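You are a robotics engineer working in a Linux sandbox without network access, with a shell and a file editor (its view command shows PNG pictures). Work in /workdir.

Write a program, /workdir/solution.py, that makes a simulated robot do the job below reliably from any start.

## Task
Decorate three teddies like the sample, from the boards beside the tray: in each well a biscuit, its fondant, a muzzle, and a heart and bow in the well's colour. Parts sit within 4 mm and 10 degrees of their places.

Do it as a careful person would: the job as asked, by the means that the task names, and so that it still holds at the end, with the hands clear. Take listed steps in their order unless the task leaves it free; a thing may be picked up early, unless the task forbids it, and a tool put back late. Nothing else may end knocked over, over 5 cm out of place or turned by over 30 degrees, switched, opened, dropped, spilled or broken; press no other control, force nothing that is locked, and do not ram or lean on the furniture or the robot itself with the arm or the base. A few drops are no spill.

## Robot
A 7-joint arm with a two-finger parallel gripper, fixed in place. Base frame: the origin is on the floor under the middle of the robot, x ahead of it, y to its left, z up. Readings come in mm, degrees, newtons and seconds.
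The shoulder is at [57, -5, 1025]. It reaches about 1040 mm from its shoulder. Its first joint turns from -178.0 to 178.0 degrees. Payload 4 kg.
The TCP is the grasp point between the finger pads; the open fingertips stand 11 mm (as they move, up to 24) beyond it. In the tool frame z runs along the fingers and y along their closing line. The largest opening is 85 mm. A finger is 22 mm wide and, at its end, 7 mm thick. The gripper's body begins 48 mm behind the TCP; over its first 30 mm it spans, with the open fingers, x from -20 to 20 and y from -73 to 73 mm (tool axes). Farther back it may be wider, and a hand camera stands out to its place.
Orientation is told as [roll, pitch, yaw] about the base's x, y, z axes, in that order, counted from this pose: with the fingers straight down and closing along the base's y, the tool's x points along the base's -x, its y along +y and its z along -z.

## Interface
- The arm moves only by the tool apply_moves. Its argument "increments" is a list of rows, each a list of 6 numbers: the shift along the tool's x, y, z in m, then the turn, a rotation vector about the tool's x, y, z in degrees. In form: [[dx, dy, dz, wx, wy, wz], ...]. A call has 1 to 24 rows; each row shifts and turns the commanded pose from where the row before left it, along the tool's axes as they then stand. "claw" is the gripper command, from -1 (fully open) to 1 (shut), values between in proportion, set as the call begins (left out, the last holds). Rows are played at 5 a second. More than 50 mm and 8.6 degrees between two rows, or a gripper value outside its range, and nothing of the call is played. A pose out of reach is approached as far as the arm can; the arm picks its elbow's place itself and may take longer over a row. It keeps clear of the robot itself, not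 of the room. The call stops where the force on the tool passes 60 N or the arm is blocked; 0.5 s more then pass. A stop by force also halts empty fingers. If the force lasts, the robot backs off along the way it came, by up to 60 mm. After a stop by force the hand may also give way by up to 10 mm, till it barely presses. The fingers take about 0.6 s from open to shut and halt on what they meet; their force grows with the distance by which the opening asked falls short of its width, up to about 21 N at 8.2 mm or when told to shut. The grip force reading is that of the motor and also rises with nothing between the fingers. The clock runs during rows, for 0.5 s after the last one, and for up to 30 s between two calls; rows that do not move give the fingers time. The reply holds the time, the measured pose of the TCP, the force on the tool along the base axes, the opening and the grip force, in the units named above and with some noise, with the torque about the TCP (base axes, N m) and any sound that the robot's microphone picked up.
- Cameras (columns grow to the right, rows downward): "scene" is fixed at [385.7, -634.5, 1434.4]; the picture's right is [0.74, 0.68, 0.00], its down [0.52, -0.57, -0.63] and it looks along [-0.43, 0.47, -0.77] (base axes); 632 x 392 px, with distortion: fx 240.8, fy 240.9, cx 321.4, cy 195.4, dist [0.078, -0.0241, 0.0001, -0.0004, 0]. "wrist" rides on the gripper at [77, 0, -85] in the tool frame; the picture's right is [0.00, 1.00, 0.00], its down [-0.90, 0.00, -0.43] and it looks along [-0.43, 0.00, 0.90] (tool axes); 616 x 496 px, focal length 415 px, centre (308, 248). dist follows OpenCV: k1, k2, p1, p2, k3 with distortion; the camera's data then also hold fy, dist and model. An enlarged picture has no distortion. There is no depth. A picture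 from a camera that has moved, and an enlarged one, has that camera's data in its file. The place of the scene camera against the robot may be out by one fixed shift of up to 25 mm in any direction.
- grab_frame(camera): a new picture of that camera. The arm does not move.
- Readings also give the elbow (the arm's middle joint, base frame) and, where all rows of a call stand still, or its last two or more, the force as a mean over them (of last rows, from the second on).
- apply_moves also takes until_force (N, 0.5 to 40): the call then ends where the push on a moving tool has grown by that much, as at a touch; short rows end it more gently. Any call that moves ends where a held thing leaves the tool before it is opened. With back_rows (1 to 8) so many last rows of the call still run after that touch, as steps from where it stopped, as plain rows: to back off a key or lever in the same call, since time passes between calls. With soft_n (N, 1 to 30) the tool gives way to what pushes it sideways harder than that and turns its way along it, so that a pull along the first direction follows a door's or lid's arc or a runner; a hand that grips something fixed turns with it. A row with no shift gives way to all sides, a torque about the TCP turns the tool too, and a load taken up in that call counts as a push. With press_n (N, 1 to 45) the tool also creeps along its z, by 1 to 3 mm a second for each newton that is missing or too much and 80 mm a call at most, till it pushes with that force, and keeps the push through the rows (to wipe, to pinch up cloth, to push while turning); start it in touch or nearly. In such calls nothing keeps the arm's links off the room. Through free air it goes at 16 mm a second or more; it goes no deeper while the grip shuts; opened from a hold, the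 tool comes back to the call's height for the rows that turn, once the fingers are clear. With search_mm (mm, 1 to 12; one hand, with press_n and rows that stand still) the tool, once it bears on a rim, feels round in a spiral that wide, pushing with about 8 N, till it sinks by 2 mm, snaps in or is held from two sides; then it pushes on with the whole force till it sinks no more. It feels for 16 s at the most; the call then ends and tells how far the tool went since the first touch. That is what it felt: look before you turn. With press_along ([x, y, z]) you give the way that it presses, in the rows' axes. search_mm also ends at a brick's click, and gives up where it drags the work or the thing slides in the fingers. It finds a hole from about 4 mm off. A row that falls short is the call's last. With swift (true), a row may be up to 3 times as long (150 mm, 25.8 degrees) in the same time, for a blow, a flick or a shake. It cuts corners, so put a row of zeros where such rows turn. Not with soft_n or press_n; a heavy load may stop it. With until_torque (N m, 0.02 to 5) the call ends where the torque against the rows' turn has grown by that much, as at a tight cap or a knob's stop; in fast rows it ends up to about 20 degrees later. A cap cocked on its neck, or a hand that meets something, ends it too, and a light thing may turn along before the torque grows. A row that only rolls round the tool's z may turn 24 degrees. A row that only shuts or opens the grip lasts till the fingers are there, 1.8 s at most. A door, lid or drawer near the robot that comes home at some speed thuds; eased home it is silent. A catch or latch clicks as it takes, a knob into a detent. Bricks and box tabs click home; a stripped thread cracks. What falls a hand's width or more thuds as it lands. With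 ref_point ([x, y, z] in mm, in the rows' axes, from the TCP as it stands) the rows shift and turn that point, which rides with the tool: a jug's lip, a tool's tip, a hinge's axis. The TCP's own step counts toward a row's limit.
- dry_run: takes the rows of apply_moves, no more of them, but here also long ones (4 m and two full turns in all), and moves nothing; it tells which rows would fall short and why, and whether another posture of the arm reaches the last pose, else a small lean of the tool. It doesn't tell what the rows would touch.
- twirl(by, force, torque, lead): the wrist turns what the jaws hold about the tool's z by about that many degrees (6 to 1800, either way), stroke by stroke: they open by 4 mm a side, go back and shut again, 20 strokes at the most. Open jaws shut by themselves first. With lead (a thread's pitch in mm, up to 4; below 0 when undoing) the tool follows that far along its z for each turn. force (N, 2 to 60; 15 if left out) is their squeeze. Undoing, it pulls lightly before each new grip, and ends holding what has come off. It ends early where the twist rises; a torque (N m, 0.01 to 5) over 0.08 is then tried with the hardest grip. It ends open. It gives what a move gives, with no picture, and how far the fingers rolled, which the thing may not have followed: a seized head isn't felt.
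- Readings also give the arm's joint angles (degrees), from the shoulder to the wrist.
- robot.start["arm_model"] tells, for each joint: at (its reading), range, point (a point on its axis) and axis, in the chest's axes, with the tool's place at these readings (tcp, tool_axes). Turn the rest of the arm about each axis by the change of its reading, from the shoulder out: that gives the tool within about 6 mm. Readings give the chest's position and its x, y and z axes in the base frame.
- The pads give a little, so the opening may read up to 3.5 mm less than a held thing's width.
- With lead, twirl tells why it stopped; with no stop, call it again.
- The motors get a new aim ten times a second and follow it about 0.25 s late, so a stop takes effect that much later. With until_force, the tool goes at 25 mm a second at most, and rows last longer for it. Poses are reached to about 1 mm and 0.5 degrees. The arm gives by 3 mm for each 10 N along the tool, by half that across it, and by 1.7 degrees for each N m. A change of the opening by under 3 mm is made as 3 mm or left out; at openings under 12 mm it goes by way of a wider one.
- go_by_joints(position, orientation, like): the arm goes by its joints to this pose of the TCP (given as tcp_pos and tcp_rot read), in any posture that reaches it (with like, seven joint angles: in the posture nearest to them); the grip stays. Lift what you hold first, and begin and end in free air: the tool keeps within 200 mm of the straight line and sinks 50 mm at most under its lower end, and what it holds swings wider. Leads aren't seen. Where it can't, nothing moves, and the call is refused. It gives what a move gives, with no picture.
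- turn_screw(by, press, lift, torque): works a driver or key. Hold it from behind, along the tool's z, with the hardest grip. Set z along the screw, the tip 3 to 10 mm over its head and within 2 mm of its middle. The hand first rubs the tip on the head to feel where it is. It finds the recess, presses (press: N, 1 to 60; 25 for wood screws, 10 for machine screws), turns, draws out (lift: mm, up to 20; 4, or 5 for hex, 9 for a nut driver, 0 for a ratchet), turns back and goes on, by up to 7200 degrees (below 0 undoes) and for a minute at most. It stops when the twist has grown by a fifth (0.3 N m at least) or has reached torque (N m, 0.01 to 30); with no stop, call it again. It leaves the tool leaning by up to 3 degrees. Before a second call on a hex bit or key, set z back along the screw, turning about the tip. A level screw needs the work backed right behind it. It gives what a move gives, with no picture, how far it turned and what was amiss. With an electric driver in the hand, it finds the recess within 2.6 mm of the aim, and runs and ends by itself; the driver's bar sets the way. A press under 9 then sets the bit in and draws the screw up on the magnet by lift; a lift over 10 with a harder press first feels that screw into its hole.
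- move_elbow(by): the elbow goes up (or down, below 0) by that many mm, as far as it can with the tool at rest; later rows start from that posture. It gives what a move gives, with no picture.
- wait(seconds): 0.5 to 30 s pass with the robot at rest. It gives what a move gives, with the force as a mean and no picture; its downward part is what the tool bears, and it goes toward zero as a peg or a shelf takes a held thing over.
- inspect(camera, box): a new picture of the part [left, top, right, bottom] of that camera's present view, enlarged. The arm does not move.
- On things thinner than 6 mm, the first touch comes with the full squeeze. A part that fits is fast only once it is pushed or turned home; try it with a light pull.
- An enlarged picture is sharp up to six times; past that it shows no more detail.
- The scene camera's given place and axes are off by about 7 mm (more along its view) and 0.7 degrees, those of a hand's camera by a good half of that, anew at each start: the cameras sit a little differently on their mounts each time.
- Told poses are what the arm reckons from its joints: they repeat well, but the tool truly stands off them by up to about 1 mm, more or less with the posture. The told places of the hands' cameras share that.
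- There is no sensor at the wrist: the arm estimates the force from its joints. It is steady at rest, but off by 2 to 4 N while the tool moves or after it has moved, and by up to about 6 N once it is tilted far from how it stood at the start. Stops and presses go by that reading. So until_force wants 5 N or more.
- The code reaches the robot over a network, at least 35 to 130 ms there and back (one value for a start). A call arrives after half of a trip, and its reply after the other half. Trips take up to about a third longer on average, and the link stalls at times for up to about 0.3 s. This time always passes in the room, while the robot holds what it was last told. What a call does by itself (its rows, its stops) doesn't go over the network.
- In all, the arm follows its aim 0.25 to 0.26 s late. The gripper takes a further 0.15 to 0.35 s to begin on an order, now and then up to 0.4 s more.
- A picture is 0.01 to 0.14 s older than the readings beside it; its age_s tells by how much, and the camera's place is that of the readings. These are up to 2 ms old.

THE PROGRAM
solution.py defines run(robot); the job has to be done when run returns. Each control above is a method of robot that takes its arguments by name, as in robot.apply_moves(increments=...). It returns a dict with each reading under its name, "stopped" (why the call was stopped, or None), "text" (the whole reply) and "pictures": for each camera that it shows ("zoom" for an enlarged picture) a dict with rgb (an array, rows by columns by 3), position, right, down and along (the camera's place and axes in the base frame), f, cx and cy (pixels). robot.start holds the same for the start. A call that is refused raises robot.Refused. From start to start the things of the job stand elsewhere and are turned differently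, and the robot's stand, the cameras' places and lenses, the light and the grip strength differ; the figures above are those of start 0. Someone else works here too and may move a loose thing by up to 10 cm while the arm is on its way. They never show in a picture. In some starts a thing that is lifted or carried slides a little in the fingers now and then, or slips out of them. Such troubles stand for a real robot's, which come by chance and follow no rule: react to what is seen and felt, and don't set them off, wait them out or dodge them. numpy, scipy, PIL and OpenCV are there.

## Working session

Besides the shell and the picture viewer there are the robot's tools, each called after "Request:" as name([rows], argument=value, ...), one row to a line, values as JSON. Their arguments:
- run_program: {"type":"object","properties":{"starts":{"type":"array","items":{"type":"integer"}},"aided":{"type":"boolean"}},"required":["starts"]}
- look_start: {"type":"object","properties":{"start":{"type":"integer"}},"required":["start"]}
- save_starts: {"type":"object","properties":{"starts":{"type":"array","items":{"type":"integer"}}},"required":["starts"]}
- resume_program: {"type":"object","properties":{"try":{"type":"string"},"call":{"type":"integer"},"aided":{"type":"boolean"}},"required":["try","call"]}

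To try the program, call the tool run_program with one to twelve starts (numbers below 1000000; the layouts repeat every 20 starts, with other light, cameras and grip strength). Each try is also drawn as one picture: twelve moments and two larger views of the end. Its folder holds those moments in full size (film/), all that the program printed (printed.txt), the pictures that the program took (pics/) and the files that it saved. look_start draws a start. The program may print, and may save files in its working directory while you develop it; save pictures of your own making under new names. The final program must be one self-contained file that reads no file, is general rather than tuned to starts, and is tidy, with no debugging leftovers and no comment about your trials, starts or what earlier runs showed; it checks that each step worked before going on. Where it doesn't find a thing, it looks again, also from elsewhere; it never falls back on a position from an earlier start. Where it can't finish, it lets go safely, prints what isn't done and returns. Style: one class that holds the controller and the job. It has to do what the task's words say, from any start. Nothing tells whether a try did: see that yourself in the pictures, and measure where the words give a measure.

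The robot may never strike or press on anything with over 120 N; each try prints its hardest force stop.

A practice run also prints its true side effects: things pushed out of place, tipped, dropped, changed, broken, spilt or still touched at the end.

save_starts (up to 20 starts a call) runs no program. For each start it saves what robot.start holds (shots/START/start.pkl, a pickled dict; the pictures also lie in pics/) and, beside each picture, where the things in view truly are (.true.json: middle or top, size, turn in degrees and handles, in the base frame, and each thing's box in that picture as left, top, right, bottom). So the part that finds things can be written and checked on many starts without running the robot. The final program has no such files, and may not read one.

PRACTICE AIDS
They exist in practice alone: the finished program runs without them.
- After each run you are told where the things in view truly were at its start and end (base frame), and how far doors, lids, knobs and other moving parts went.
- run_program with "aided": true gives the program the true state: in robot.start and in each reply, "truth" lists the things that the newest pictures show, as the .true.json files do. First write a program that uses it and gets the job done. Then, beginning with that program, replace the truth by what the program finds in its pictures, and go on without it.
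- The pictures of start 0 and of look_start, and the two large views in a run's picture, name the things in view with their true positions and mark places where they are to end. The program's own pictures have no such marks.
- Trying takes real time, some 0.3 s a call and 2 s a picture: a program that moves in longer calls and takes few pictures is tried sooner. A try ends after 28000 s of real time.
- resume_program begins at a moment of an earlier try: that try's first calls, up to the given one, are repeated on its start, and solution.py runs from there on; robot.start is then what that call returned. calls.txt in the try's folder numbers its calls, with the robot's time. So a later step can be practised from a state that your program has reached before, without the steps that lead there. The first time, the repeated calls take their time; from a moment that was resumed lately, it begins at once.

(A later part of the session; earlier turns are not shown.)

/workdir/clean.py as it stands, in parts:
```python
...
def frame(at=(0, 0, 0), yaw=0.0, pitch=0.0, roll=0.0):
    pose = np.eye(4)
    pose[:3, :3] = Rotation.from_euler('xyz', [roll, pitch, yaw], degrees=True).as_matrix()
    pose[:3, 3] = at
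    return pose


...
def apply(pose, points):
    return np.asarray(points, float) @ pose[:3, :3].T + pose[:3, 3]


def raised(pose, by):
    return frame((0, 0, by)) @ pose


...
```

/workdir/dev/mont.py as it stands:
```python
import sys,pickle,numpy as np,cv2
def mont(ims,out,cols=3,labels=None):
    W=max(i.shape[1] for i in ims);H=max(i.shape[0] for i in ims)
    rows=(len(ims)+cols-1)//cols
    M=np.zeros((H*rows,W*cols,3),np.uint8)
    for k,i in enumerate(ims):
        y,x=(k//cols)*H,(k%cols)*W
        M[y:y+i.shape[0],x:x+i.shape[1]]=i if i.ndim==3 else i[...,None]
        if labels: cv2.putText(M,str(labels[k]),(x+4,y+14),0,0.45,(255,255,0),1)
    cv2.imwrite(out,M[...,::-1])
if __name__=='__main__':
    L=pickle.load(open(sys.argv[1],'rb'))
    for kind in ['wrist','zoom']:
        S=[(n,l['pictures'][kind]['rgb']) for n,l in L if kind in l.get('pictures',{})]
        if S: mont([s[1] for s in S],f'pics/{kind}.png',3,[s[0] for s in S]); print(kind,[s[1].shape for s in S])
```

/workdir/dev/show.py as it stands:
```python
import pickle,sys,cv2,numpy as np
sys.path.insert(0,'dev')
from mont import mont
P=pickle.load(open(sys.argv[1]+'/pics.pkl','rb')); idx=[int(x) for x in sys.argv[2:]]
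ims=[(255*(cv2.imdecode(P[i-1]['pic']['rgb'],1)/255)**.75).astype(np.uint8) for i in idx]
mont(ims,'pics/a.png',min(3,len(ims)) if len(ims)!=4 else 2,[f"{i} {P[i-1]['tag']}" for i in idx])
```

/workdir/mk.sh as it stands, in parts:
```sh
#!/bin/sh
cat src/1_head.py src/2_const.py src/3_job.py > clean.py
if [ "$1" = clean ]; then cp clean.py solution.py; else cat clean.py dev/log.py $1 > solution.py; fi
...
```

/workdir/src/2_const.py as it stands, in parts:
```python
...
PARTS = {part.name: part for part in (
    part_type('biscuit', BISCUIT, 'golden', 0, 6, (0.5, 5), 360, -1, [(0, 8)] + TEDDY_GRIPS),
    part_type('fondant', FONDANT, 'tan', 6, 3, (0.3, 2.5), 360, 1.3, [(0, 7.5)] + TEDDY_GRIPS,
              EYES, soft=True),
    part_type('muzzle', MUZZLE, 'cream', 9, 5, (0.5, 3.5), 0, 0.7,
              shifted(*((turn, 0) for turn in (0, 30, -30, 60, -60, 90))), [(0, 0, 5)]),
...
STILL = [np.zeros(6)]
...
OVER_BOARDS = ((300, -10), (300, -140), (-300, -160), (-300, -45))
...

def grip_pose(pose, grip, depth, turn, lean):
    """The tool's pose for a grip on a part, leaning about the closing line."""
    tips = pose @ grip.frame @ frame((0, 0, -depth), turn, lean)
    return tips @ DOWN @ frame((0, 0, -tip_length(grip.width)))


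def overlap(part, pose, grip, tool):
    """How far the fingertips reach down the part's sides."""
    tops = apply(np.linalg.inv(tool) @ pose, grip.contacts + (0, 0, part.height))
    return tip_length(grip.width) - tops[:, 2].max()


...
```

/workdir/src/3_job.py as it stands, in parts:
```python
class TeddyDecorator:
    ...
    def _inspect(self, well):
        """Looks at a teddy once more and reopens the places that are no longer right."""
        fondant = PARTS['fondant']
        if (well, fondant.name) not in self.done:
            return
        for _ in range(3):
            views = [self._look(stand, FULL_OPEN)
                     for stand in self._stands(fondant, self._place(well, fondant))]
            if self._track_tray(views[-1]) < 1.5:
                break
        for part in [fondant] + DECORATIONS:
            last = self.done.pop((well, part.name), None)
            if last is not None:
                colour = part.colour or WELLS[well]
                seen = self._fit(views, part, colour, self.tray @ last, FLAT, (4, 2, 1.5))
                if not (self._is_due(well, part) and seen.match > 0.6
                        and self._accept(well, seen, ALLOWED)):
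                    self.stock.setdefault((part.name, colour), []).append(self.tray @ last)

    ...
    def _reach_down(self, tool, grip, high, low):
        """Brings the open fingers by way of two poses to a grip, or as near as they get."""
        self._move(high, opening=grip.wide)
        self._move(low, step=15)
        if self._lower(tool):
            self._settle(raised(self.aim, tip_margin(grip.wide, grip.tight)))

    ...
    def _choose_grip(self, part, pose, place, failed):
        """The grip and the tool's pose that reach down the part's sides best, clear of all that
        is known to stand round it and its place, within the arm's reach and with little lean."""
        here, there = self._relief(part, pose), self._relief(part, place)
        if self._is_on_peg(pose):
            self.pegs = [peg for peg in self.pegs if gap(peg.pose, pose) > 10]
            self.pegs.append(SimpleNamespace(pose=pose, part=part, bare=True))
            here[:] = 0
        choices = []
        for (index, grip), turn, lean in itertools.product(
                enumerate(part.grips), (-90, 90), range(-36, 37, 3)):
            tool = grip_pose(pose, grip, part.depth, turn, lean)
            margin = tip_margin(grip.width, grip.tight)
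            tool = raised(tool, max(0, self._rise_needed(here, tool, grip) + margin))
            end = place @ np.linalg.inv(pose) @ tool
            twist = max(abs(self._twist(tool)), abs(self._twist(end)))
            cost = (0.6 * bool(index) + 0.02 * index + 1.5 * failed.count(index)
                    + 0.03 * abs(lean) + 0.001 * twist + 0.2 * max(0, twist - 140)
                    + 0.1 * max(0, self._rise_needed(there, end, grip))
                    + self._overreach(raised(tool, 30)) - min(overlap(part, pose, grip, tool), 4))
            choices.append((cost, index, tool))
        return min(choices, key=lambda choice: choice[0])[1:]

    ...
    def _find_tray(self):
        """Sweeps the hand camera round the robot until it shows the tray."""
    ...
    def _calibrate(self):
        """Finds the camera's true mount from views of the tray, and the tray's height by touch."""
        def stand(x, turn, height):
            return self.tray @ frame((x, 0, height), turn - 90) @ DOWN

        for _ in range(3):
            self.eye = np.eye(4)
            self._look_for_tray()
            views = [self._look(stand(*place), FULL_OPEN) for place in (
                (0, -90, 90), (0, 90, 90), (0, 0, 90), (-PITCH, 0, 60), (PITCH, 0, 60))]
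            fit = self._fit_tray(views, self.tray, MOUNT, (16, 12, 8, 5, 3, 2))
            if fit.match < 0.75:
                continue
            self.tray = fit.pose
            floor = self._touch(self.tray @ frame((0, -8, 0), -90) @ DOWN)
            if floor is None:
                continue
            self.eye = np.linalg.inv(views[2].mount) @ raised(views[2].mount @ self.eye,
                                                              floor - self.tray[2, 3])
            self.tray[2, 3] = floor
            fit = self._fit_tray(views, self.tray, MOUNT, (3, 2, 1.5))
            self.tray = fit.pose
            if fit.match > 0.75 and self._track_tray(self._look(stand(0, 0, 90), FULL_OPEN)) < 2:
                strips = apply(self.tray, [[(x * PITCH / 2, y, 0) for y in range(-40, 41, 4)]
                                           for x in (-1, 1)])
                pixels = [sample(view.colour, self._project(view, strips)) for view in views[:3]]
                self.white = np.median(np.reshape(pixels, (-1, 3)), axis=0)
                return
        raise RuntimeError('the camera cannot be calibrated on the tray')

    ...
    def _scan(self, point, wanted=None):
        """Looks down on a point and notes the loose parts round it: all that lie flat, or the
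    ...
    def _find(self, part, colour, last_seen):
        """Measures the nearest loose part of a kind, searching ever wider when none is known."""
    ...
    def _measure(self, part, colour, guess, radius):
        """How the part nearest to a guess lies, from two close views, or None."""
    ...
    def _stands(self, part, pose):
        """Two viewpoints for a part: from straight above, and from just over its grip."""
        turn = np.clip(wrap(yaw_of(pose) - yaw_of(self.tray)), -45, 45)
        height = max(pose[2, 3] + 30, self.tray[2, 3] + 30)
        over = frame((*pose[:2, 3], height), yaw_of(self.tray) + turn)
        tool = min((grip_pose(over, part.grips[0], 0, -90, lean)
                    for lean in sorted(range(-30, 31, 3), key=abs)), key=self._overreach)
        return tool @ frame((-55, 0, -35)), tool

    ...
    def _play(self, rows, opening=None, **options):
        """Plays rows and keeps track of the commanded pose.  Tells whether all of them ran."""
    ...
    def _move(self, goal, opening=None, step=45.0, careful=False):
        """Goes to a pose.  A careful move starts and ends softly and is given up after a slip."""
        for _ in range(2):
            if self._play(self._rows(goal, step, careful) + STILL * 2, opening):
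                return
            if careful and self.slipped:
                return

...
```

```bash
cd /workdir && python - <<'EOF'
p='src/3_job.py'; s=open(p).read()
def rep(a,b):
    global s
    assert s.count(a)==1,(a,s.count(a))
    s=s.replace(a,b)
rep('''        for _ in range(3):
            self.eye = np.eye(4)
''','''        for least_match in (0.9, 0.9, 0.75):
            self.eye = np.eye(4)
''')
rep("            if fit.match < 0.75:\n                continue","            if fit.match < least_match:\n                continue")
rep('''            tool = grip_pose(pose, grip, part.depth, turn, lean)
''','''            tool = grip_pose(pose, grip, turn, lean)
            tool = raised(tool, overlap(part, pose, grip, tool) - part.height - part.depth)
''')
rep("grip_pose(over, part.grips[0], 0, -90, lean)","grip_pose(over, part.grips[0], -90, lean)")
open(p,'w').write(s)
p='src/2_const.py'; s=open(p).read()
rep('''def grip_pose(pose, grip, depth, turn, lean):
    """The tool's pose for a grip on a part, leaning about the closing line."""
    tips = pose @ grip.frame @ frame((0, 0, -depth), turn, lean)
''','''def grip_pose(pose, grip, turn, lean):
    """The tool's pose with the fingertips at a part's underside, leaning about the closing line."""
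    tips = pose @ grip.frame @ frame(yaw=turn, pitch=lean)
''')
open(p,'w').write(s)
EOF
cat > dev/x7.py <<'EOF'
class X(Logged):
    def run(s):
        s._find_tray(); s._calibrate()
        for st in OVER_BOARDS: s._scan(apply(s.tray,(*st,0)))
        part=PARTS['fondant']; s.well=0
        for gi in (1,6,2):
            grip=part.grips[gi]
            seen=s._find(part,'tan',None)
            W=[];F=[];T=[];S=[]
            for k in range(12):
                if seen is None: break
                tool=raised(min((grip_pose(seen.pose,grip,-90,l) for l in sorted(range(-30,31,3),key=abs)),key=s._overreach),-1.3)
                s.cur=(part,seen.pose,grip)
                s._reach_down(tool,grip,tool@frame((0,0,-25)),tool@frame((0,0,-9)))
                s._play(STILL*4,grip.tight); r=s.reading
                W.append(r['width']); F.append(r['gripper_force'])
                s._play(STILL*4,grip.width+8); s._move(raised(s.aim,20))
                seen=s._measure(part,'tan',seen.pose,30)
                if r['stopped'] or F[-1]<1.5: break
            print(gi,'ask %.1f n'%grip.tight,len(W),'w',W[0],W[len(W)//2],W[-2:],'F',np.percentile(F,[0,50,100]),'S'*bool(r['stopped']))
    def score(s): pass
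Logged=X
EOF
./mk.sh dev/x7.py
```

```text
(no output)
```

Request:
run_program(starts=[117,119,7])

```text
start 117: the program ran to its end; ended at 468 s after 315 calls; force stops 0; side effects: td fondant1 broken; picture: runs/038_start117/film.png
truly, at the start (base frame, mm): teddy tray middle [480.0, 474.0, 754.0], turned -48.0 degrees; bare teddy biscuit middle [229.0, 755.0, 765.0], turned -48.0 degrees; fondant teddy cover middle [649.0, 315.0, 764.0], turned -38.0 degrees; sugar muzzle middle [212.0, 629.0, 764.0], turned -48.0 degrees; tummy heart middle [711.0, 163.0, 764.0], turned -38.0 degrees; sugar bow middle [598.0, 213.0, 765.0], turned -38.0 degrees; bare teddy biscuit middle [284.0, 694.0, 765.0], turned -48.0 degrees; fondant teddy cover middle [714.0, 264.0, 764.0], turned -38.0 degrees; sugar muzzle middle [242.0, 596.0, 764.0], turned -48.0 degrees; tummy heart middle [584.0, 261.0, 764.0], turned -38.0 degrees; bare teddy biscuit middle [339.0, 634.0, 765.0], turned -48.0 degrees; fondant teddy cover middle [778.0, 214.0, 764.0], turned -38.0 degrees; sugar muzzle middle [273.0, 562.0, 764.0], turned -48.0 degrees; tummy heart middle [647.0, 212.0, 764.0], turned -38.0 degrees; sugar bow middle [724.0, 114.0, 764.0], turned -38.0 degrees; drying board middle [682.0, 223.0, 756.0], turned -38.0 degrees
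truly, at the end (base frame, mm): teddy tray middle [481.0, 475.0, 754.0], turned -48.0 degrees; bare teddy biscuit middle [229.0, 755.0, 765.0], turned -48.0 degrees; fondant teddy cover middle [627.0, 281.0, 764.0], turned -43.0 degrees; sugar muzzle middle [212.0, 629.0, 764.0], turned -48.0 degrees; bare teddy biscuit middle [284.0, 694.0, 765.0], turned -48.0 degrees; fondant teddy cover middle [682.0, 216.0, 764.0], turned -39.0 degrees; sugar muzzle middle [242.0, 596.0, 764.0], turned -48.0 degrees; bare teddy biscuit middle [339.0, 634.0, 765.0], turned -48.0 degrees; fondant teddy cover middle [781.0, 212.0, 756.0], turned -30.0 degrees; sugar muzzle middle [273.0, 562.0, 764.0], turned -48.0 degrees; kitchen scale tare button middle [857.0, 259.0, 769.0], slid to -0.0 (shut 0.0, open 2.0); drying board middle [658.0, 182.0, 756.0], turned -39.0 degrees; kitchen scale middle [879.0, 359.0, 759.0], turned -45.0 degrees; pink gift box lid middle [980.0, 196.0, 787.0], turned to -0.0 degrees (shut 0.0, open 125.0); gift box middle [983.0, 198.0, 768.0], turned -45.0 degrees; sugar pearl jar middle [1089.0, 304.0, 796.0], turned -45.0 degrees
truly, parts that move: pink gift box lid turns from 0 (shut) to 125 (open) degrees: -0 at the start, -0 to -0 on the way, -0 at the end; kitchen scale tare button slides from 0 (shut) to 2 (open) mm: -0 at the start, -0 to -0 on the way, -0 at the end
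1 ask 49.8 n 12 w 52.0 52.0 [52.0, 52.0] F [ 8.2  8.8 12.8] 
6 ask 47.5 n 12 w 49.6 48.8 [48.8, 48.8] F [ 4.   4.3 12.3] 
2 ask 49.9 n 1 w 50.0 50.0 [50.0] F [0.4 0.4 0.4] 
cpu 39 pics 69 notes 3 slips 0

start 119: the program ran to its end; ended at 684 s after 430 calls; force stops 0; side effects: none; picture: runs/038_start119/film.png
truly, at the start (base frame, mm): teddy tray middle [473.0, 365.0, 754.0], turned -41.0 degrees; bare teddy biscuit middle [189.0, 629.0, 765.0], turned -39.0 degrees; fondant teddy cover middle [667.0, 170.0, 764.0], turned -50.0 degrees; sugar muzzle middle [191.0, 502.0, 764.0], turned -39.0 degrees; tummy heart middle [696.0, 9.0, 764.0], turned -50.0 degrees; sugar bow middle [596.0, 81.0, 765.0], turned -50.0 degrees; bare teddy biscuit middle [252.0, 577.0, 765.0], turned -39.0 degrees; fondant teddy cover middle [720.0, 108.0, 764.0], turned -50.0 degrees; sugar muzzle middle [226.0, 473.0, 764.0], turned -39.0 degrees; tummy heart middle [593.0, 131.0, 764.0], turned -50.0 degrees; sugar bow middle [648.0, 20.0, 765.0], turned -50.0 degrees; bare teddy biscuit middle [316.0, 525.0, 765.0], turned -39.0 degrees; fondant teddy cover middle [773.0, 46.0, 764.0], turned -50.0 degrees; sugar muzzle middle [261.0, 445.0, 764.0], turned -39.0 degrees; tummy heart middle [645.0, 70.0, 764.0], turned -50.0 degrees; sugar bow middle [700.0, -41.0, 764.0], turned -50.0 degrees
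truly, at the end (base frame, mm): teddy tray middle [473.0, 365.0, 754.0], turned -41.0 degrees; fondant teddy cover middle [671.0, 173.0, 764.0], turned -49.0 degrees; tummy heart middle [696.0, 9.0, 764.0], turned -50.0 degrees; sugar bow middle [596.0, 81.0, 765.0], turned -50.0 degrees; fondant teddy cover middle [722.0, 110.0, 764.0], turned -49.0 degrees; tummy heart middle [593.0, 131.0, 764.0], turned -50.0 degrees; sugar bow middle [648.0, 20.0, 765.0], turned -50.0 degrees; bare teddy biscuit middle [316.0, 525.0, 765.0], turned -39.0 degrees; fondant teddy cover middle [777.0, 44.0, 764.0], turned -49.0 degrees; tummy heart middle [645.0, 70.0, 764.0], turned -50.0 degrees; sugar bow middle [700.0, -41.0, 764.0], turned -50.0 degrees; drying board middle [681.0, 74.0, 756.0], turned -50.0 degrees; pink gift box lid middle [981.0, 55.0, 787.0], turned to -0.0 degrees (shut 0.0, open 125.0); kitchen scale middle [879.0, 217.0, 759.0], turned -45.0 degrees; gift box middle [983.0, 57.0, 768.0], turned -45.0 degrees; sugar pearl jar middle [1089.0, 163.0, 796.0], turned -45.0 degrees
truly, parts that move: kitchen scale tare button slides from 0 (shut) to 2 (open) mm: -0 at the start, -0 to -0 on the way, -0 at the end; pink gift box lid turns from 0 (shut) to 125 (open) degrees: -0 at the start, -0 to -0 on the way, -0 at the end
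1 ask 49.8 n 12 w 52.8 52.8 [52.8, 52.8] F [11.4 11.9 13.6] 
6 ask 47.5 n 12 w 50.8 50.8 [50.8, 50.4] F [11.8 14.4 15.1] 
2 ask 49.9 n 12 w 53.5 52.8 [52.8, 52.8] F [11.4 11.9 12.8] 
cpu 44 pics 90 notes 0 slips 0

start 7: the program ran to its end; ended at 627 s after 424 calls; force stops 0; side effects: none; picture: runs/038_start7/film.png
truly, at the start (base frame, mm): teddy tray middle [525.0, 380.0, 754.0], turned -44.0 degrees; bare teddy biscuit middle [270.0, 639.0, 765.0], turned -49.0 degrees; fondant teddy cover middle [675.0, 213.0, 764.0], turned -39.0 degrees; sugar muzzle middle [251.0, 514.0, 764.0], turned -49.0 degrees; tummy heart middle [735.0, 61.0, 764.0], turned -39.0 degrees; bare teddy biscuit middle [324.0, 577.0, 765.0], turned -49.0 degrees; fondant teddy cover middle [739.0, 162.0, 764.0], turned -39.0 degrees; sugar muzzle middle [280.0, 480.0, 764.0], turned -49.0 degrees; tummy heart middle [610.0, 161.0, 764.0], turned -39.0 degrees; bare teddy biscuit middle [378.0, 515.0, 765.0], turned -49.0 degrees; fondant teddy cover middle [803.0, 111.0, 764.0], turned -39.0 degrees; sugar muzzle middle [310.0, 446.0, 764.0], turned -49.0 degrees; tummy heart middle [673.0, 111.0, 764.0], turned -39.0 degrees; sample teddy middle [200.0, 575.0, 763.0], turned -49.0 degrees; biscuit board middle [285.0, 543.0, 756.0], turned -49.0 degrees; fondant bear middle [380.0, 685.0, 758.0]
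truly, at the end (base frame, mm): teddy tray middle [525.0, 380.0, 754.0], turned -44.0 degrees; bare teddy biscuit middle [270.0, 639.0, 765.0], turned -49.0 degrees; fondant teddy cover middle [684.0, 215.0, 764.0], turned -33.0 degrees; sugar muzzle middle [251.0, 514.0, 764.0], turned -49.0 degrees; tummy heart middle [735.0, 61.0, 764.0], turned -39.0 degrees; bare teddy biscuit middle [324.0, 577.0, 765.0], turned -49.0 degrees; fondant teddy cover middle [741.0, 164.0, 764.0], turned -38.0 degrees; sugar muzzle middle [280.0, 480.0, 764.0], turned -49.0 degrees; tummy heart middle [610.0, 161.0, 764.0], turned -39.0 degrees; bare teddy biscuit middle [378.0, 515.0, 765.0], turned -49.0 degrees; fondant teddy cover middle [805.0, 107.0, 764.0], turned -36.0 degrees; sugar muzzle middle [310.0, 446.0, 764.0], turned -49.0 degrees; tummy heart middle [673.0, 111.0, 764.0], turned -39.0 degrees; kitchen scale tare button middle [892.0, 153.0, 769.0], slid to -0.0 (shut 0.0, open 2.0); drying board middle [707.0, 122.0, 756.0], turned -39.0 degrees; kitchen scale middle [914.0, 252.0, 759.0], turned -45.0 degrees
truly, parts that move: kitchen scale tare button slides from 0 (shut) to 2 (open) mm: -0 at the start, -0 to -0 on the way, -0 at the end; pink gift box lid turns from 0 (shut) to 125 (open) degrees: -0 at the start, -0 to -0 on the way, -0 at the end
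1 ask 49.8 n 12 w 53.1 52.8 [52.8, 52.8] F [14.7 15.2 15.6] 
6 ask 47.5 n 12 w 50.7 51.3 [51.3, 50.7] F [14.  15.3 16.3] 
2 ask 49.9 n 9 w 53.1 53.1 [53.1, 50.4] F [ 0.1 13.2 14.9] 
cpu 45 pics 84 notes 37 slips 0
```

```bash
cd /workdir && grep -n -B3 -A4 "!!" runs/038_start117/log.txt | cut -c1-170 | tail -32; grep "!!" runs/038_start7/log.txt | cut -c1-120 | head -5;  grep "measure" runs/038_start117/log.txt | cut -c1-90 | awk 'NR%3==0'
```

```text
55- 440 c296 p64  measure fondant 0 (704.2 255.2 760.8 y-37.5 t4.6)  [399.6  17.4  10.9] 
56- 444 c300 p66   locate fondant (776.5 213.1 762.2 y-37.9 t0.0) m 1.00 dots 4
57- 444 c300 p66  measure fondant None (776.5 213.1 762.2 y-37.9 t0.0)   
58: 447 c301 p66 !! stop reach [770.4, 219.2, 810.2] 66.4
59: 448 c302 p66 !! stop reach [766.0, 219.7, 809.5] 66.4
60- 468 c314 p69   locate fondant (780.6 212.4 755.0 y150.3 t8.3) m 0.99 dots 0
61: 468 c314 p69 !!  measure fondant 0 None   
 454 c306 p66 !! stop reach [798.1, 115.7, 810.9] 66.0
 455 c307 p66 !! stop reach [796.0, 116.2, 810.9] 66.0
 456 c308 p66 !! stop reach [791.9, 117.8, 807.4] 66.0
 459 c309 p66 !! stop reach [788.7, 118.5, 803.1] 66.0
 475 c318 p68 !! stop reach [797.3, 115.7, 811.4] 66.3
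 101 c54 p18  measure fondant 0 (648.3 316.1 762.2 y-38.5 t0.0)  [317.   15.9   9.9] 
 138 c84 p24  measure fondant 0 (648.5 317.7 762.2 y-39.2 t0.0)  [315.9  17.1   9.3] 
 175 c114 p30  measure fondant 0 (648.7 319.3 762.2 y-39.6 t0.0)  [314.8  18.3   8.8] 
 212 c145 p36  measure fondant 0 (649.0 321.3 762.2 y-40.7 t0.0)  [313.6  19.9   7.8] 
 247 c172 p42  measure fondant 0 (713.2 265.0 762.2 y-38.1 t0.0)  [398.3  30.6  10.4] 
 301 c207 p48  measure fondant 0 (711.5 262.7 760.8 y-37.6 t5.1)  [398.9  27.8  10.8] 
 352 c238 p54  measure fondant 0 (708.7 260.0 761.2 y-37.7 t4.6)  [399.   23.9  10.8] 
 407 c276 p60  measure fondant 0 (705.7 257.8 761.3 y-37.6 t4.5)  [398.7  20.2  10.9] 
 444 c300 p66  measure fondant None (776.5 213.1 762.2 y-37.9 t0.0)   
```

```bash
cd /workdir && ls runs/038_start117/film; sed -n 299,315p runs/038_start117/calls.txt | tr '\n' ';'; python dev/show.py runs/038_start117 66 67 68 69
```

```text
00_0s.png
01_29s.png
02_58s.png
03_85s.png
04_109s.png
05_138s.png
06_164s.png
07_205s.png
08_256s.png
09_317s.png
10_393s.png
11_468s.png
299 442.6 s grab_frame;300 444.2 s apply_moves;301 444.3 s grab_frame;302 446.6 s apply_moves;303 448.1 s apply_moves;304 452.7 s apply_moves;305 454.2 s apply_moves;306 455.0 s apply_moves;307 456.7 s apply_moves;308 458.5 s apply_moves;309 459.6 s apply_moves;310 463.2 s apply_moves;311 463.2 s grab_frame;312 465.9 s apply_moves;313 466.0 s grab_frame;314 467.6 s apply_moves;315 467.6 s grab_frame;
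```

View /workdir/pics/a.png

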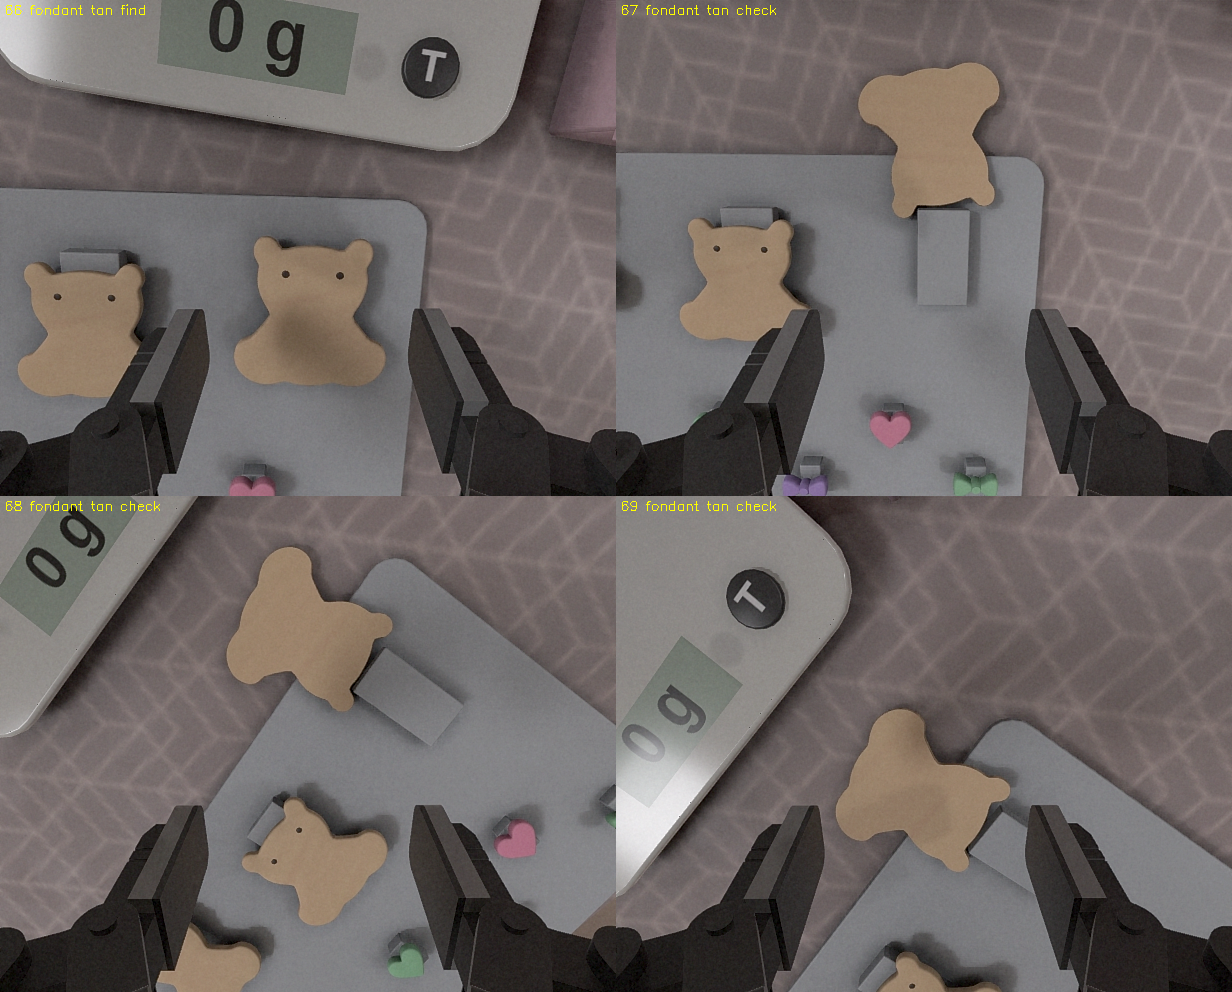

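```bash
cd /workdir && wc -l src/* && cat mk.sh && cat src/1_head.py src/2_const.py
```

```text
   87 src/1_head.py
  239 src/2_const.py
  935 src/3_job.py
 1261 total
#!/bin/sh
cat src/1_head.py src/2_const.py src/3_job.py > clean.py
if [ "$1" = clean ]; then cp clean.py solution.py; else cat clean.py dev/log.py $1 > solution.py; fi
python -c "import solution"
"""Decorates the three teddies in the tray like the sample.

The hand camera is calibrated on the tray, then every part is found by its outline and colour,
measured from two sides, carried to its well, set down and checked.  Units: mm, degrees, newtons.
A pose is a 4 x 4 matrix.  A part's frame lies in the middle of its underside, with y towards
the teddy's head; the tray's frame lies on the floor of its wells.
"""
import itertools
from collections import Counter
from functools import partial
from types import SimpleNamespace

import cv2
import numpy as np
from scipy.optimize import least_squares
from scipy.spatial.transform import Rotation


def frame(at=(0, 0, 0), yaw=0.0, pitch=0.0, roll=0.0):
    pose = np.eye(4)
    pose[:3, :3] = Rotation.from_euler('xyz', [roll, pitch, yaw], degrees=True).as_matrix()
    pose[:3, 3] = at
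    return pose


def nudge(change):
    """The pose for a shift and a rotation vector."""
    pose = frame(change[:3])
    pose[:3, :3] = Rotation.from_rotvec(change[3:], degrees=True).as_matrix()
    return pose


def change_between(first, second):
    """The shift and rotation vector that lead from one pose to another, in the first's axes."""
    step = np.linalg.inv(first) @ second
    return np.r_[step[:3, 3], Rotation.from_matrix(step[:3, :3]).as_rotvec(degrees=True)]


def apply(pose, points):
    return np.asarray(points, float) @ pose[:3, :3].T + pose[:3, 3]


def raised(pose, by):
    return frame((0, 0, by)) @ pose


def wrap(angle, period=360.0):
    return (angle + period / 2) % period - period / 2


def yaw_of(pose):
    return np.degrees(np.arctan2(pose[1, 0], pose[0, 0]))


def tilt_of(pose):
    return np.degrees(np.arccos(np.clip(pose[2, 2], -1, 1)))


def gap(first, second):
    """The distance between two poses as seen from above."""
    return np.linalg.norm(first[:2, 3] - second[:2, 3])


def outline(half, spacing):
    """Evenly spaced points and outward normals of a mirrored shape, from its right half."""
    half = np.array(half, float)
    loop = np.vstack([half, half[-2::-1] * (-1, 1)])
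    run = np.r_[0, np.cumsum(np.linalg.norm(np.diff(loop, axis=0), axis=1))]
    stations = np.linspace(0, run[-1], 2 * round(run[-1] / spacing / 2), endpoint=False)

    def at(s):
        return np.stack([np.interp(s % run[-1], run, loop[:, i]) for i in (0, 1)] + [0 * s], -1)

    normals = np.cross((0, 0, 1), at(stations + 0.7) - at(stations - 0.7))
    return at(stations), normals / np.linalg.norm(normals, axis=1, keepdims=True)


def sample(image, pixels):
    """Interpolated values of an image on a two-dimensional array of pixel positions."""
    grid = (pixels - 0.5).astype(np.float32)
    return cv2.remap(image, grid, None, cv2.INTER_LINEAR, borderMode=cv2.BORDER_CONSTANT)


def altered(record, **changes):
    return SimpleNamespace(**{**vars(record), **changes})


# The tray: three coloured panels in a row, each with a teddy-shaped well.
WELLS = ('pink', 'purple', 'green')
PITCH = 86.0
PANEL = (78.0, 92.0)
WELL_OFFSET = 4.0
SLAB = (270.0, 100.0)
RIM_HEIGHT = 4.0
TABLE_HEIGHT = -5.0

# Each loose part lies on a peg of its board; the large pegs form a row behind the board's middle.
BOARD = (250.0, 190.0)
ROW_OFFSET = 52.0
PEG_HEIGHT = 7.0
LARGE_PEG = (22.0, 44.0)
SMALL_PEG = (9.0, 18.0)

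# Colours as (log red/green, log blue/green), with the tray's white at zero.
COLOURS = {'pink': (0.53, 0.22), 'purple': (0.21, 0.44), 'green': (-0.35, -0.26),
           'yellow': (0.11, -0.75), 'golden': (0.25, -0.48), 'tan': (0.19, -0.24),
           'cream': (0.05, -0.10)}
SHADE_TINT = np.float32([0.06, -0.09, 0.0])

BISCUIT = [
    (0, 27.1), (3.7, 27), (6.6, 26.6), (9.3, 25.9), (10.7, 25.8), (12.6, 28.2), (13.9, 29.3),
    (15.4, 30), (16.4, 30.2), (18.6, 30), (20.4, 29), (21.5, 27.7), (22.4, 25.3), (22.5, 23.2),
    (22.2, 21.9), (20.7, 18.9), (20.7, 17.6), (21.2, 14.2), (21.2, 12.4), (20.9, 10.2),
    (19.7, 6.2), (18.8, 4.2), (17, 1.1), (16.5, -0.1), (18.2, -2.9), (21.6, -7.3), (23.3, -8.9),
    (26.6, -10.4), (28.5, -12.3), (29.3, -13.9), (29.9, -16), (30, -18.3), (29.1, -22.1),
    (27.1, -25.3), (24.3, -27.9), (21.6, -29.3), (19.1, -29.9), (16.2, -30.1), (13.4, -29.8),
    (9.2, -28.8), (4.5, -29.9), (0, -30.2)]
FONDANT = [
    (0, 26.2), (4.9, 25.8), (9.5, 24.8), (11.1, 24.8), (12.1, 25.7), (13.5, 27.6), (14.4, 28.4),
    (15.8, 29), (16.8, 29.2), (18.5, 28.9), (19.7, 28.2), (20.5, 27.3), (21.4, 25.3),
    (21.6, 23.8), (21.2, 21.8), (19.7, 18.9), (20.2, 14.1), (20, 10.5), (18.7, 6.4), (17.4, 3.7),
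    (16, 1.4), (15.6, -0.4), (16.4, -2.2), (21.2, -8.4), (22.6, -9.7), (25.9, -11.1),
    (27.9, -13.1), (29, -16.2), (29, -18.6), (28.4, -21.2), (27, -23.9), (24.7, -26.4),
    (21, -28.5), (18.4, -29.1), (16.3, -29.1), (14.3, -28.9), (10.6, -28), (9, -27.9),
    (4.8, -28.9), (0, -29.2)]
MUZZLE = [(7 * np.sin(a), 7 * np.cos(a)) for a in np.linspace(0, np.pi, 19)]
HEART = [
    (0, 5.5), (1.5, 7.2), (2.7, 8.1), (3.6, 8.5), (4.6, 8.6), (6.1, 8.5), (7.4, 7.9), (8.3, 7.2),
    (9.4, 5.2), (9.6, 4.1), (9.5, 2.3), (9.1, 1), (7.7, -1.4), (5.3, -4.3), (4.1, -5.5),
    (0.8, -8.4), (0, -8.7)]
BOW = [
    (0, 3.2), (1.3, 2.9), (2.3, 2.3), (4.7, 3.9), (7, 4.9), (8.3, 5.2), (9.3, 5), (9.8, 4.6),
    (10.4, 3.2), (10.6, 1.6), (10.6, -1.6), (10.4, -3.2), (9.8, -4.6), (9.3, -5), (8.3, -5.2),
    (7, -4.9), (4.7, -3.9), (2.3, -2.3), (1.3, -2.9), (0, -3.2)]
EYES = [(-9.9, 16, 3.3), (9.9, 16, 3.3)]

# The fingers close in one go from a little wider than a part to under its width: by a fixed
# distance on hard parts, and by a share of the width on fondant, which gives.
CLEARANCE = 8.0
SQUEEZE = 4.8
SOFT_SQUEEZE = 0.142
FINGER_HALF_WIDTH = 11.0
TEDDY_GRIPS = [(0, -17.5), (90, 17), (90, -17), (52, 0), (-52, 0), (90, 0)]


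def grip_across(points, soft, turn, offset):
    """A grip on an outline: its frame (x along the closing line), its contact points, the width
    between them, and the openings to ask for before and in the grip."""
    turned = apply(frame(yaw=-turn), points)
    strip = turned[abs(turned[:, 1] - offset) < FINGER_HALF_WIDTH]
    ends = strip[[strip[:, 0].argmin(), strip[:, 0].argmax()]]
    width = np.ptp(ends[:, 0])
    return SimpleNamespace(frame=frame(yaw=turn) @ frame((ends[:, 0].mean(), offset, 0)),
                           contacts=apply(frame(yaw=turn), ends), width=width,
                           wide=width + CLEARANCE,
                           tight=width - (SOFT_SQUEEZE * width if soft else SQUEEZE))


def part_type(name, half, colour, level, height, walls, period, depth, grips, dots=(), soft=False):
    """A kind of part.  level: its underside's height in the well; walls: where its upright side
    begins and ends; period: the turn after which it looks the same; depth: how far the
    fingertips reach below it; grips: turns and offsets, the best first; dots: eyes or nose."""
    large = len(half) > 30
    points, normals = outline(half, 1.5 if large else 0.8)
    return SimpleNamespace(name=name, points=points, normals=normals, colour=colour, level=level,
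                           height=height, walls=walls, period=period, depth=depth, dots=dots,
                           large=large, flat=True, radius=np.linalg.norm(points, axis=1).max(),
                           grips=[grip_across(points, soft, *grip) for grip in grips])


def shifted(*grips):
    return [(turn, offset + shift) for shift in (0, -6, 6) for turn, offset in grips]


PARTS = {part.name: part for part in (
    part_type('biscuit', BISCUIT, 'golden', 0, 6, (0.5, 5), 360, -1, [(0, 8)] + TEDDY_GRIPS),
    part_type('fondant', FONDANT, 'tan', 6, 3, (0.3, 2.5), 360, 1.3, [(0, 7.5)] + TEDDY_GRIPS,
              EYES, soft=True),
    part_type('muzzle', MUZZLE, 'cream', 9, 5, (0.5, 3.5), 0, 0.7,
              shifted(*((turn, 0) for turn in (0, 30, -30, 60, -60, 90))), [(0, 0, 5)]),
    part_type('heart', HEART, None, 9, 4.5, (0.5, 3.5), 360, 1,
              shifted((0, 2), (90, 0), (40, 0), (-40, 0))),
    part_type('bow', BOW, None, 9, 4, (0.5, 3), 180, 1, shifted((0, 0), (90, 0))))}
DECORATIONS = [PARTS[name] for name in ('muzzle', 'heart', 'bow')]


def on_edge(part):
    """A decoration that stands on its edge: seen from above it is a narrow bar."""
    end = part.grips[0].width / 2
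    half = [(0, 2.3), (end - 0.6, 2.3), (end, 1.7), (end, -1.7), (end - 0.6, -2.3), (0, -2.3)]
    bar = part_type(part.name, half, part.colour, part.level, 8.5, (4, 7.5), 180, -0.5,
                    shifted((0, 0)))
    return altered(bar, flat=False)


ON_EDGE = {part.name: on_edge(part) for part in DECORATIONS}

# Parts without eyes or nose show by their shading which side is up: the heart all over, the bow
# on its knot.
PATCHES = {'heart': PARTS['heart'].points * 0.88, 'bow': PARTS['muzzle'].points * (0.33, 0.36, 0)}

# The hand: how far the fingertips stand beyond the TCP at each opening, and the camera's mount.
OPENINGS = (0.0, 12.3, 20.4, 30.3, 44.4, 55.2, 70.5, 85.2)
TIPS = (23.7, 24.0, 23.7, 23.3, 21.7, 19.8, 16.0, 10.7)
FULL_OPEN = 85.0
FINGER_THICKNESS = 7.0
CAMERA = (77.0, 0.0, -85.0)
CAMERA_LEAN = 25.5
FINGER = [(x, y, z) for x in (-12, 12) for y, z in ((-0.7, 1), (8.5, 1), (-0.7, -40), (16, -40))]
LINKAGE = [(x, y, z) for x in (-19, 19) for y, z in ((3, -42), (24, -42), (3, -75), (45, -75))]
STILL = [np.zeros(6)]
SLACK = np.array([0.6, 0.6, 0.6, 0.25, 0.25, 0.25])
DOWN = np.diag([-1.0, 1.0, -1.0, 1.0])

# Turning a decoration over: the lean at each grip, the lean at which it is let go onto its edge
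# and then onto its base, and the spot of the fingers that holds it (along x, back from the tips).
TURN_GRIP_LEAN = 67.0
TURN_LEANS = (-16.0, 17.0)
TURN_CONTACT = (-8.9, 2.4)

SEATED = (2.7, 7.0)    # offset and turn within which a part that was just set down is left alone
ALLOWED = (3.5, 9.0)   # offset and turn beyond which a part is never accepted
ATTEMPTS = 12          # picks for one place before the others get their turn
ROUNDS = 3             # passes over all places, each with a closing inspection
CARRY_HEIGHT = 21.0    # of a carried part over the floor of the wells
SCAN_HEIGHT = 290.0    # of the camera when it searches
LEAST_OVERLAP = 1.0    # how far the fingertips must reach down a part's sides
DRAG = 25.0            # how far a part that is hemmed in is drawn aside
MAP_REACH = 700        # from the tray's middle to the edges of the map of heights
ENOUGH_EDGES = 35      # points on the panels' edges that fix the tray's pose
ROUNDED = 0.035        # the spread of the log brightness that tells a top from an underside

# The axes that a fit may change: a part lying flat, the tray, the tray and the camera's mount.
FLAT = (0, 1, 5)
TRAY = (0, 1, 3)
MOUNT = TRAY + (4, 5, 6, 7, 8, 9)

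# Where to look for loose parts, in the tray's frame.
OVER_BOARDS = ((300, -10), (300, -140), (-300, -160), (-300, -45))
STATIONS = OVER_BOARDS + ((0, -40), (-300, 60), (300, 90), (440, -50), (130, -150), (-130, -150),
                          (-440, -70), (0, 110))


def tip_length(opening):
    return float(np.interp(opening, OPENINGS, TIPS))


def tip_margin(wide, narrow):
    """The room to leave under the fingertips, which reach farther as they close."""
    return tip_length(narrow) - tip_length(wide) + 0.7


def tool_pose(reply):
    roll, pitch, yaw = reply['tcp_rot']
    return frame(reply['tcp_pos'], yaw, pitch, roll) @ DOWN


def rectangle(size):
    return np.array([(-1, -1, 0), (1, -1, 0), (1, 1, 0), (-1, 1, 0)]) * (*size, 0) / 2


def footprints(width, opening):
    """Points under both fingertips, in the tool's frame, on their way between two openings."""
    x, y = np.meshgrid(np.linspace(-1, 1, 9) * FINGER_HALF_WIDTH,
                       np.linspace(width / 2, opening / 2 + FINGER_THICKNESS, 6))
    return np.dstack([np.r_[x, x], np.r_[y, -y], np.full((12, 9), tip_length(width))])


def grip_pose(pose, grip, turn, lean):
    """The tool's pose with the fingertips at a part's underside, leaning about the closing line."""
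    tips = pose @ grip.frame @ frame(yaw=turn, pitch=lean)
    return tips @ DOWN @ frame((0, 0, -tip_length(grip.width)))


def overlap(part, pose, grip, tool):
    """How far the fingertips reach down the part's sides."""
    tops = apply(np.linalg.inv(tool) @ pose, grip.contacts + (0, 0, part.height))
    return tip_length(grip.width) - tops[:, 2].max()


def turned_like(part, pose, yaw):
    """Of the poses in which a symmetrical part looks the same, the one nearest to a yaw."""
    off = wrap(yaw - yaw_of(pose))
    return pose @ frame(yaw=off - wrap(off, part.period) if part.period else off)


def likeness(colours, name):
    return np.exp(-(np.linalg.norm(colours[..., :2] - COLOURS[name], axis=-1) / 0.14) ** 4)


def panel_edges():
    """Points on the panels' edges in the tray's frame, their normals and their panel's hue."""
    points, normals, hues = [], [], []
    for well, colour in enumerate(WELLS):
        for normal in np.array([(1, 0, 0), (-1, 0, 0), (0, 1, 0), (0, -1, 0)], float):
            for run in np.linspace(-0.85, 0.85, 15):
                side = (normal + run * np.cross((0, 0, 1), normal)) * (*PANEL, 0) / 2
                points.append(side + ((well - 1) * PITCH, 0, 0))
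                normals.append(normal)
                hues.append(np.divide(COLOURS[colour], np.linalg.norm(COLOURS[colour])))
    return np.array(points), np.array(normals), np.array(hues)


def edge_field(colours, clear, step):
    """The direction of the edges in a top view, as doubled angles of up to unit length."""
    smooth = cv2.GaussianBlur(colours * np.float32([1, 1, 0.4]), (0, 0), 1.2)
    dy, dx = np.gradient(smooth, step, axis=(0, 1))
    strength = (dx ** 2 + dy ** 2).sum(-1)
    weight = cv2.erode(clear.astype(np.uint8), np.ones((5, 5))) / (strength + 6e-4)
    field = np.dstack([(dx ** 2 - dy ** 2).sum(-1), (2 * dx * dy).sum(-1)])
    return (field * weight[..., None]).astype(np.float32)


def stencils(part, yaw, step, half):
    """The turned part's body and the edge field of its outline, for matching in a top view."""
    def cells(points):
        return np.round(apply(frame(yaw=yaw), points)[:, :2] / step + half).astype(np.int32)

    body = np.zeros((2 * half + 1,) * 2, np.float32)
    cv2.fillPoly(body, [cells(part.points - part.normals)], 1)
    x, y, _ = apply(frame(yaw=yaw), part.normals).T
    rim = np.zeros(body.shape + (2,), np.float32)
    np.add.at(rim, tuple(cells(part.points).T[::-1]), np.c_[x ** 2 - y ** 2, 2 * x * y] / len(x))
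    return body / body.sum(), rim
```

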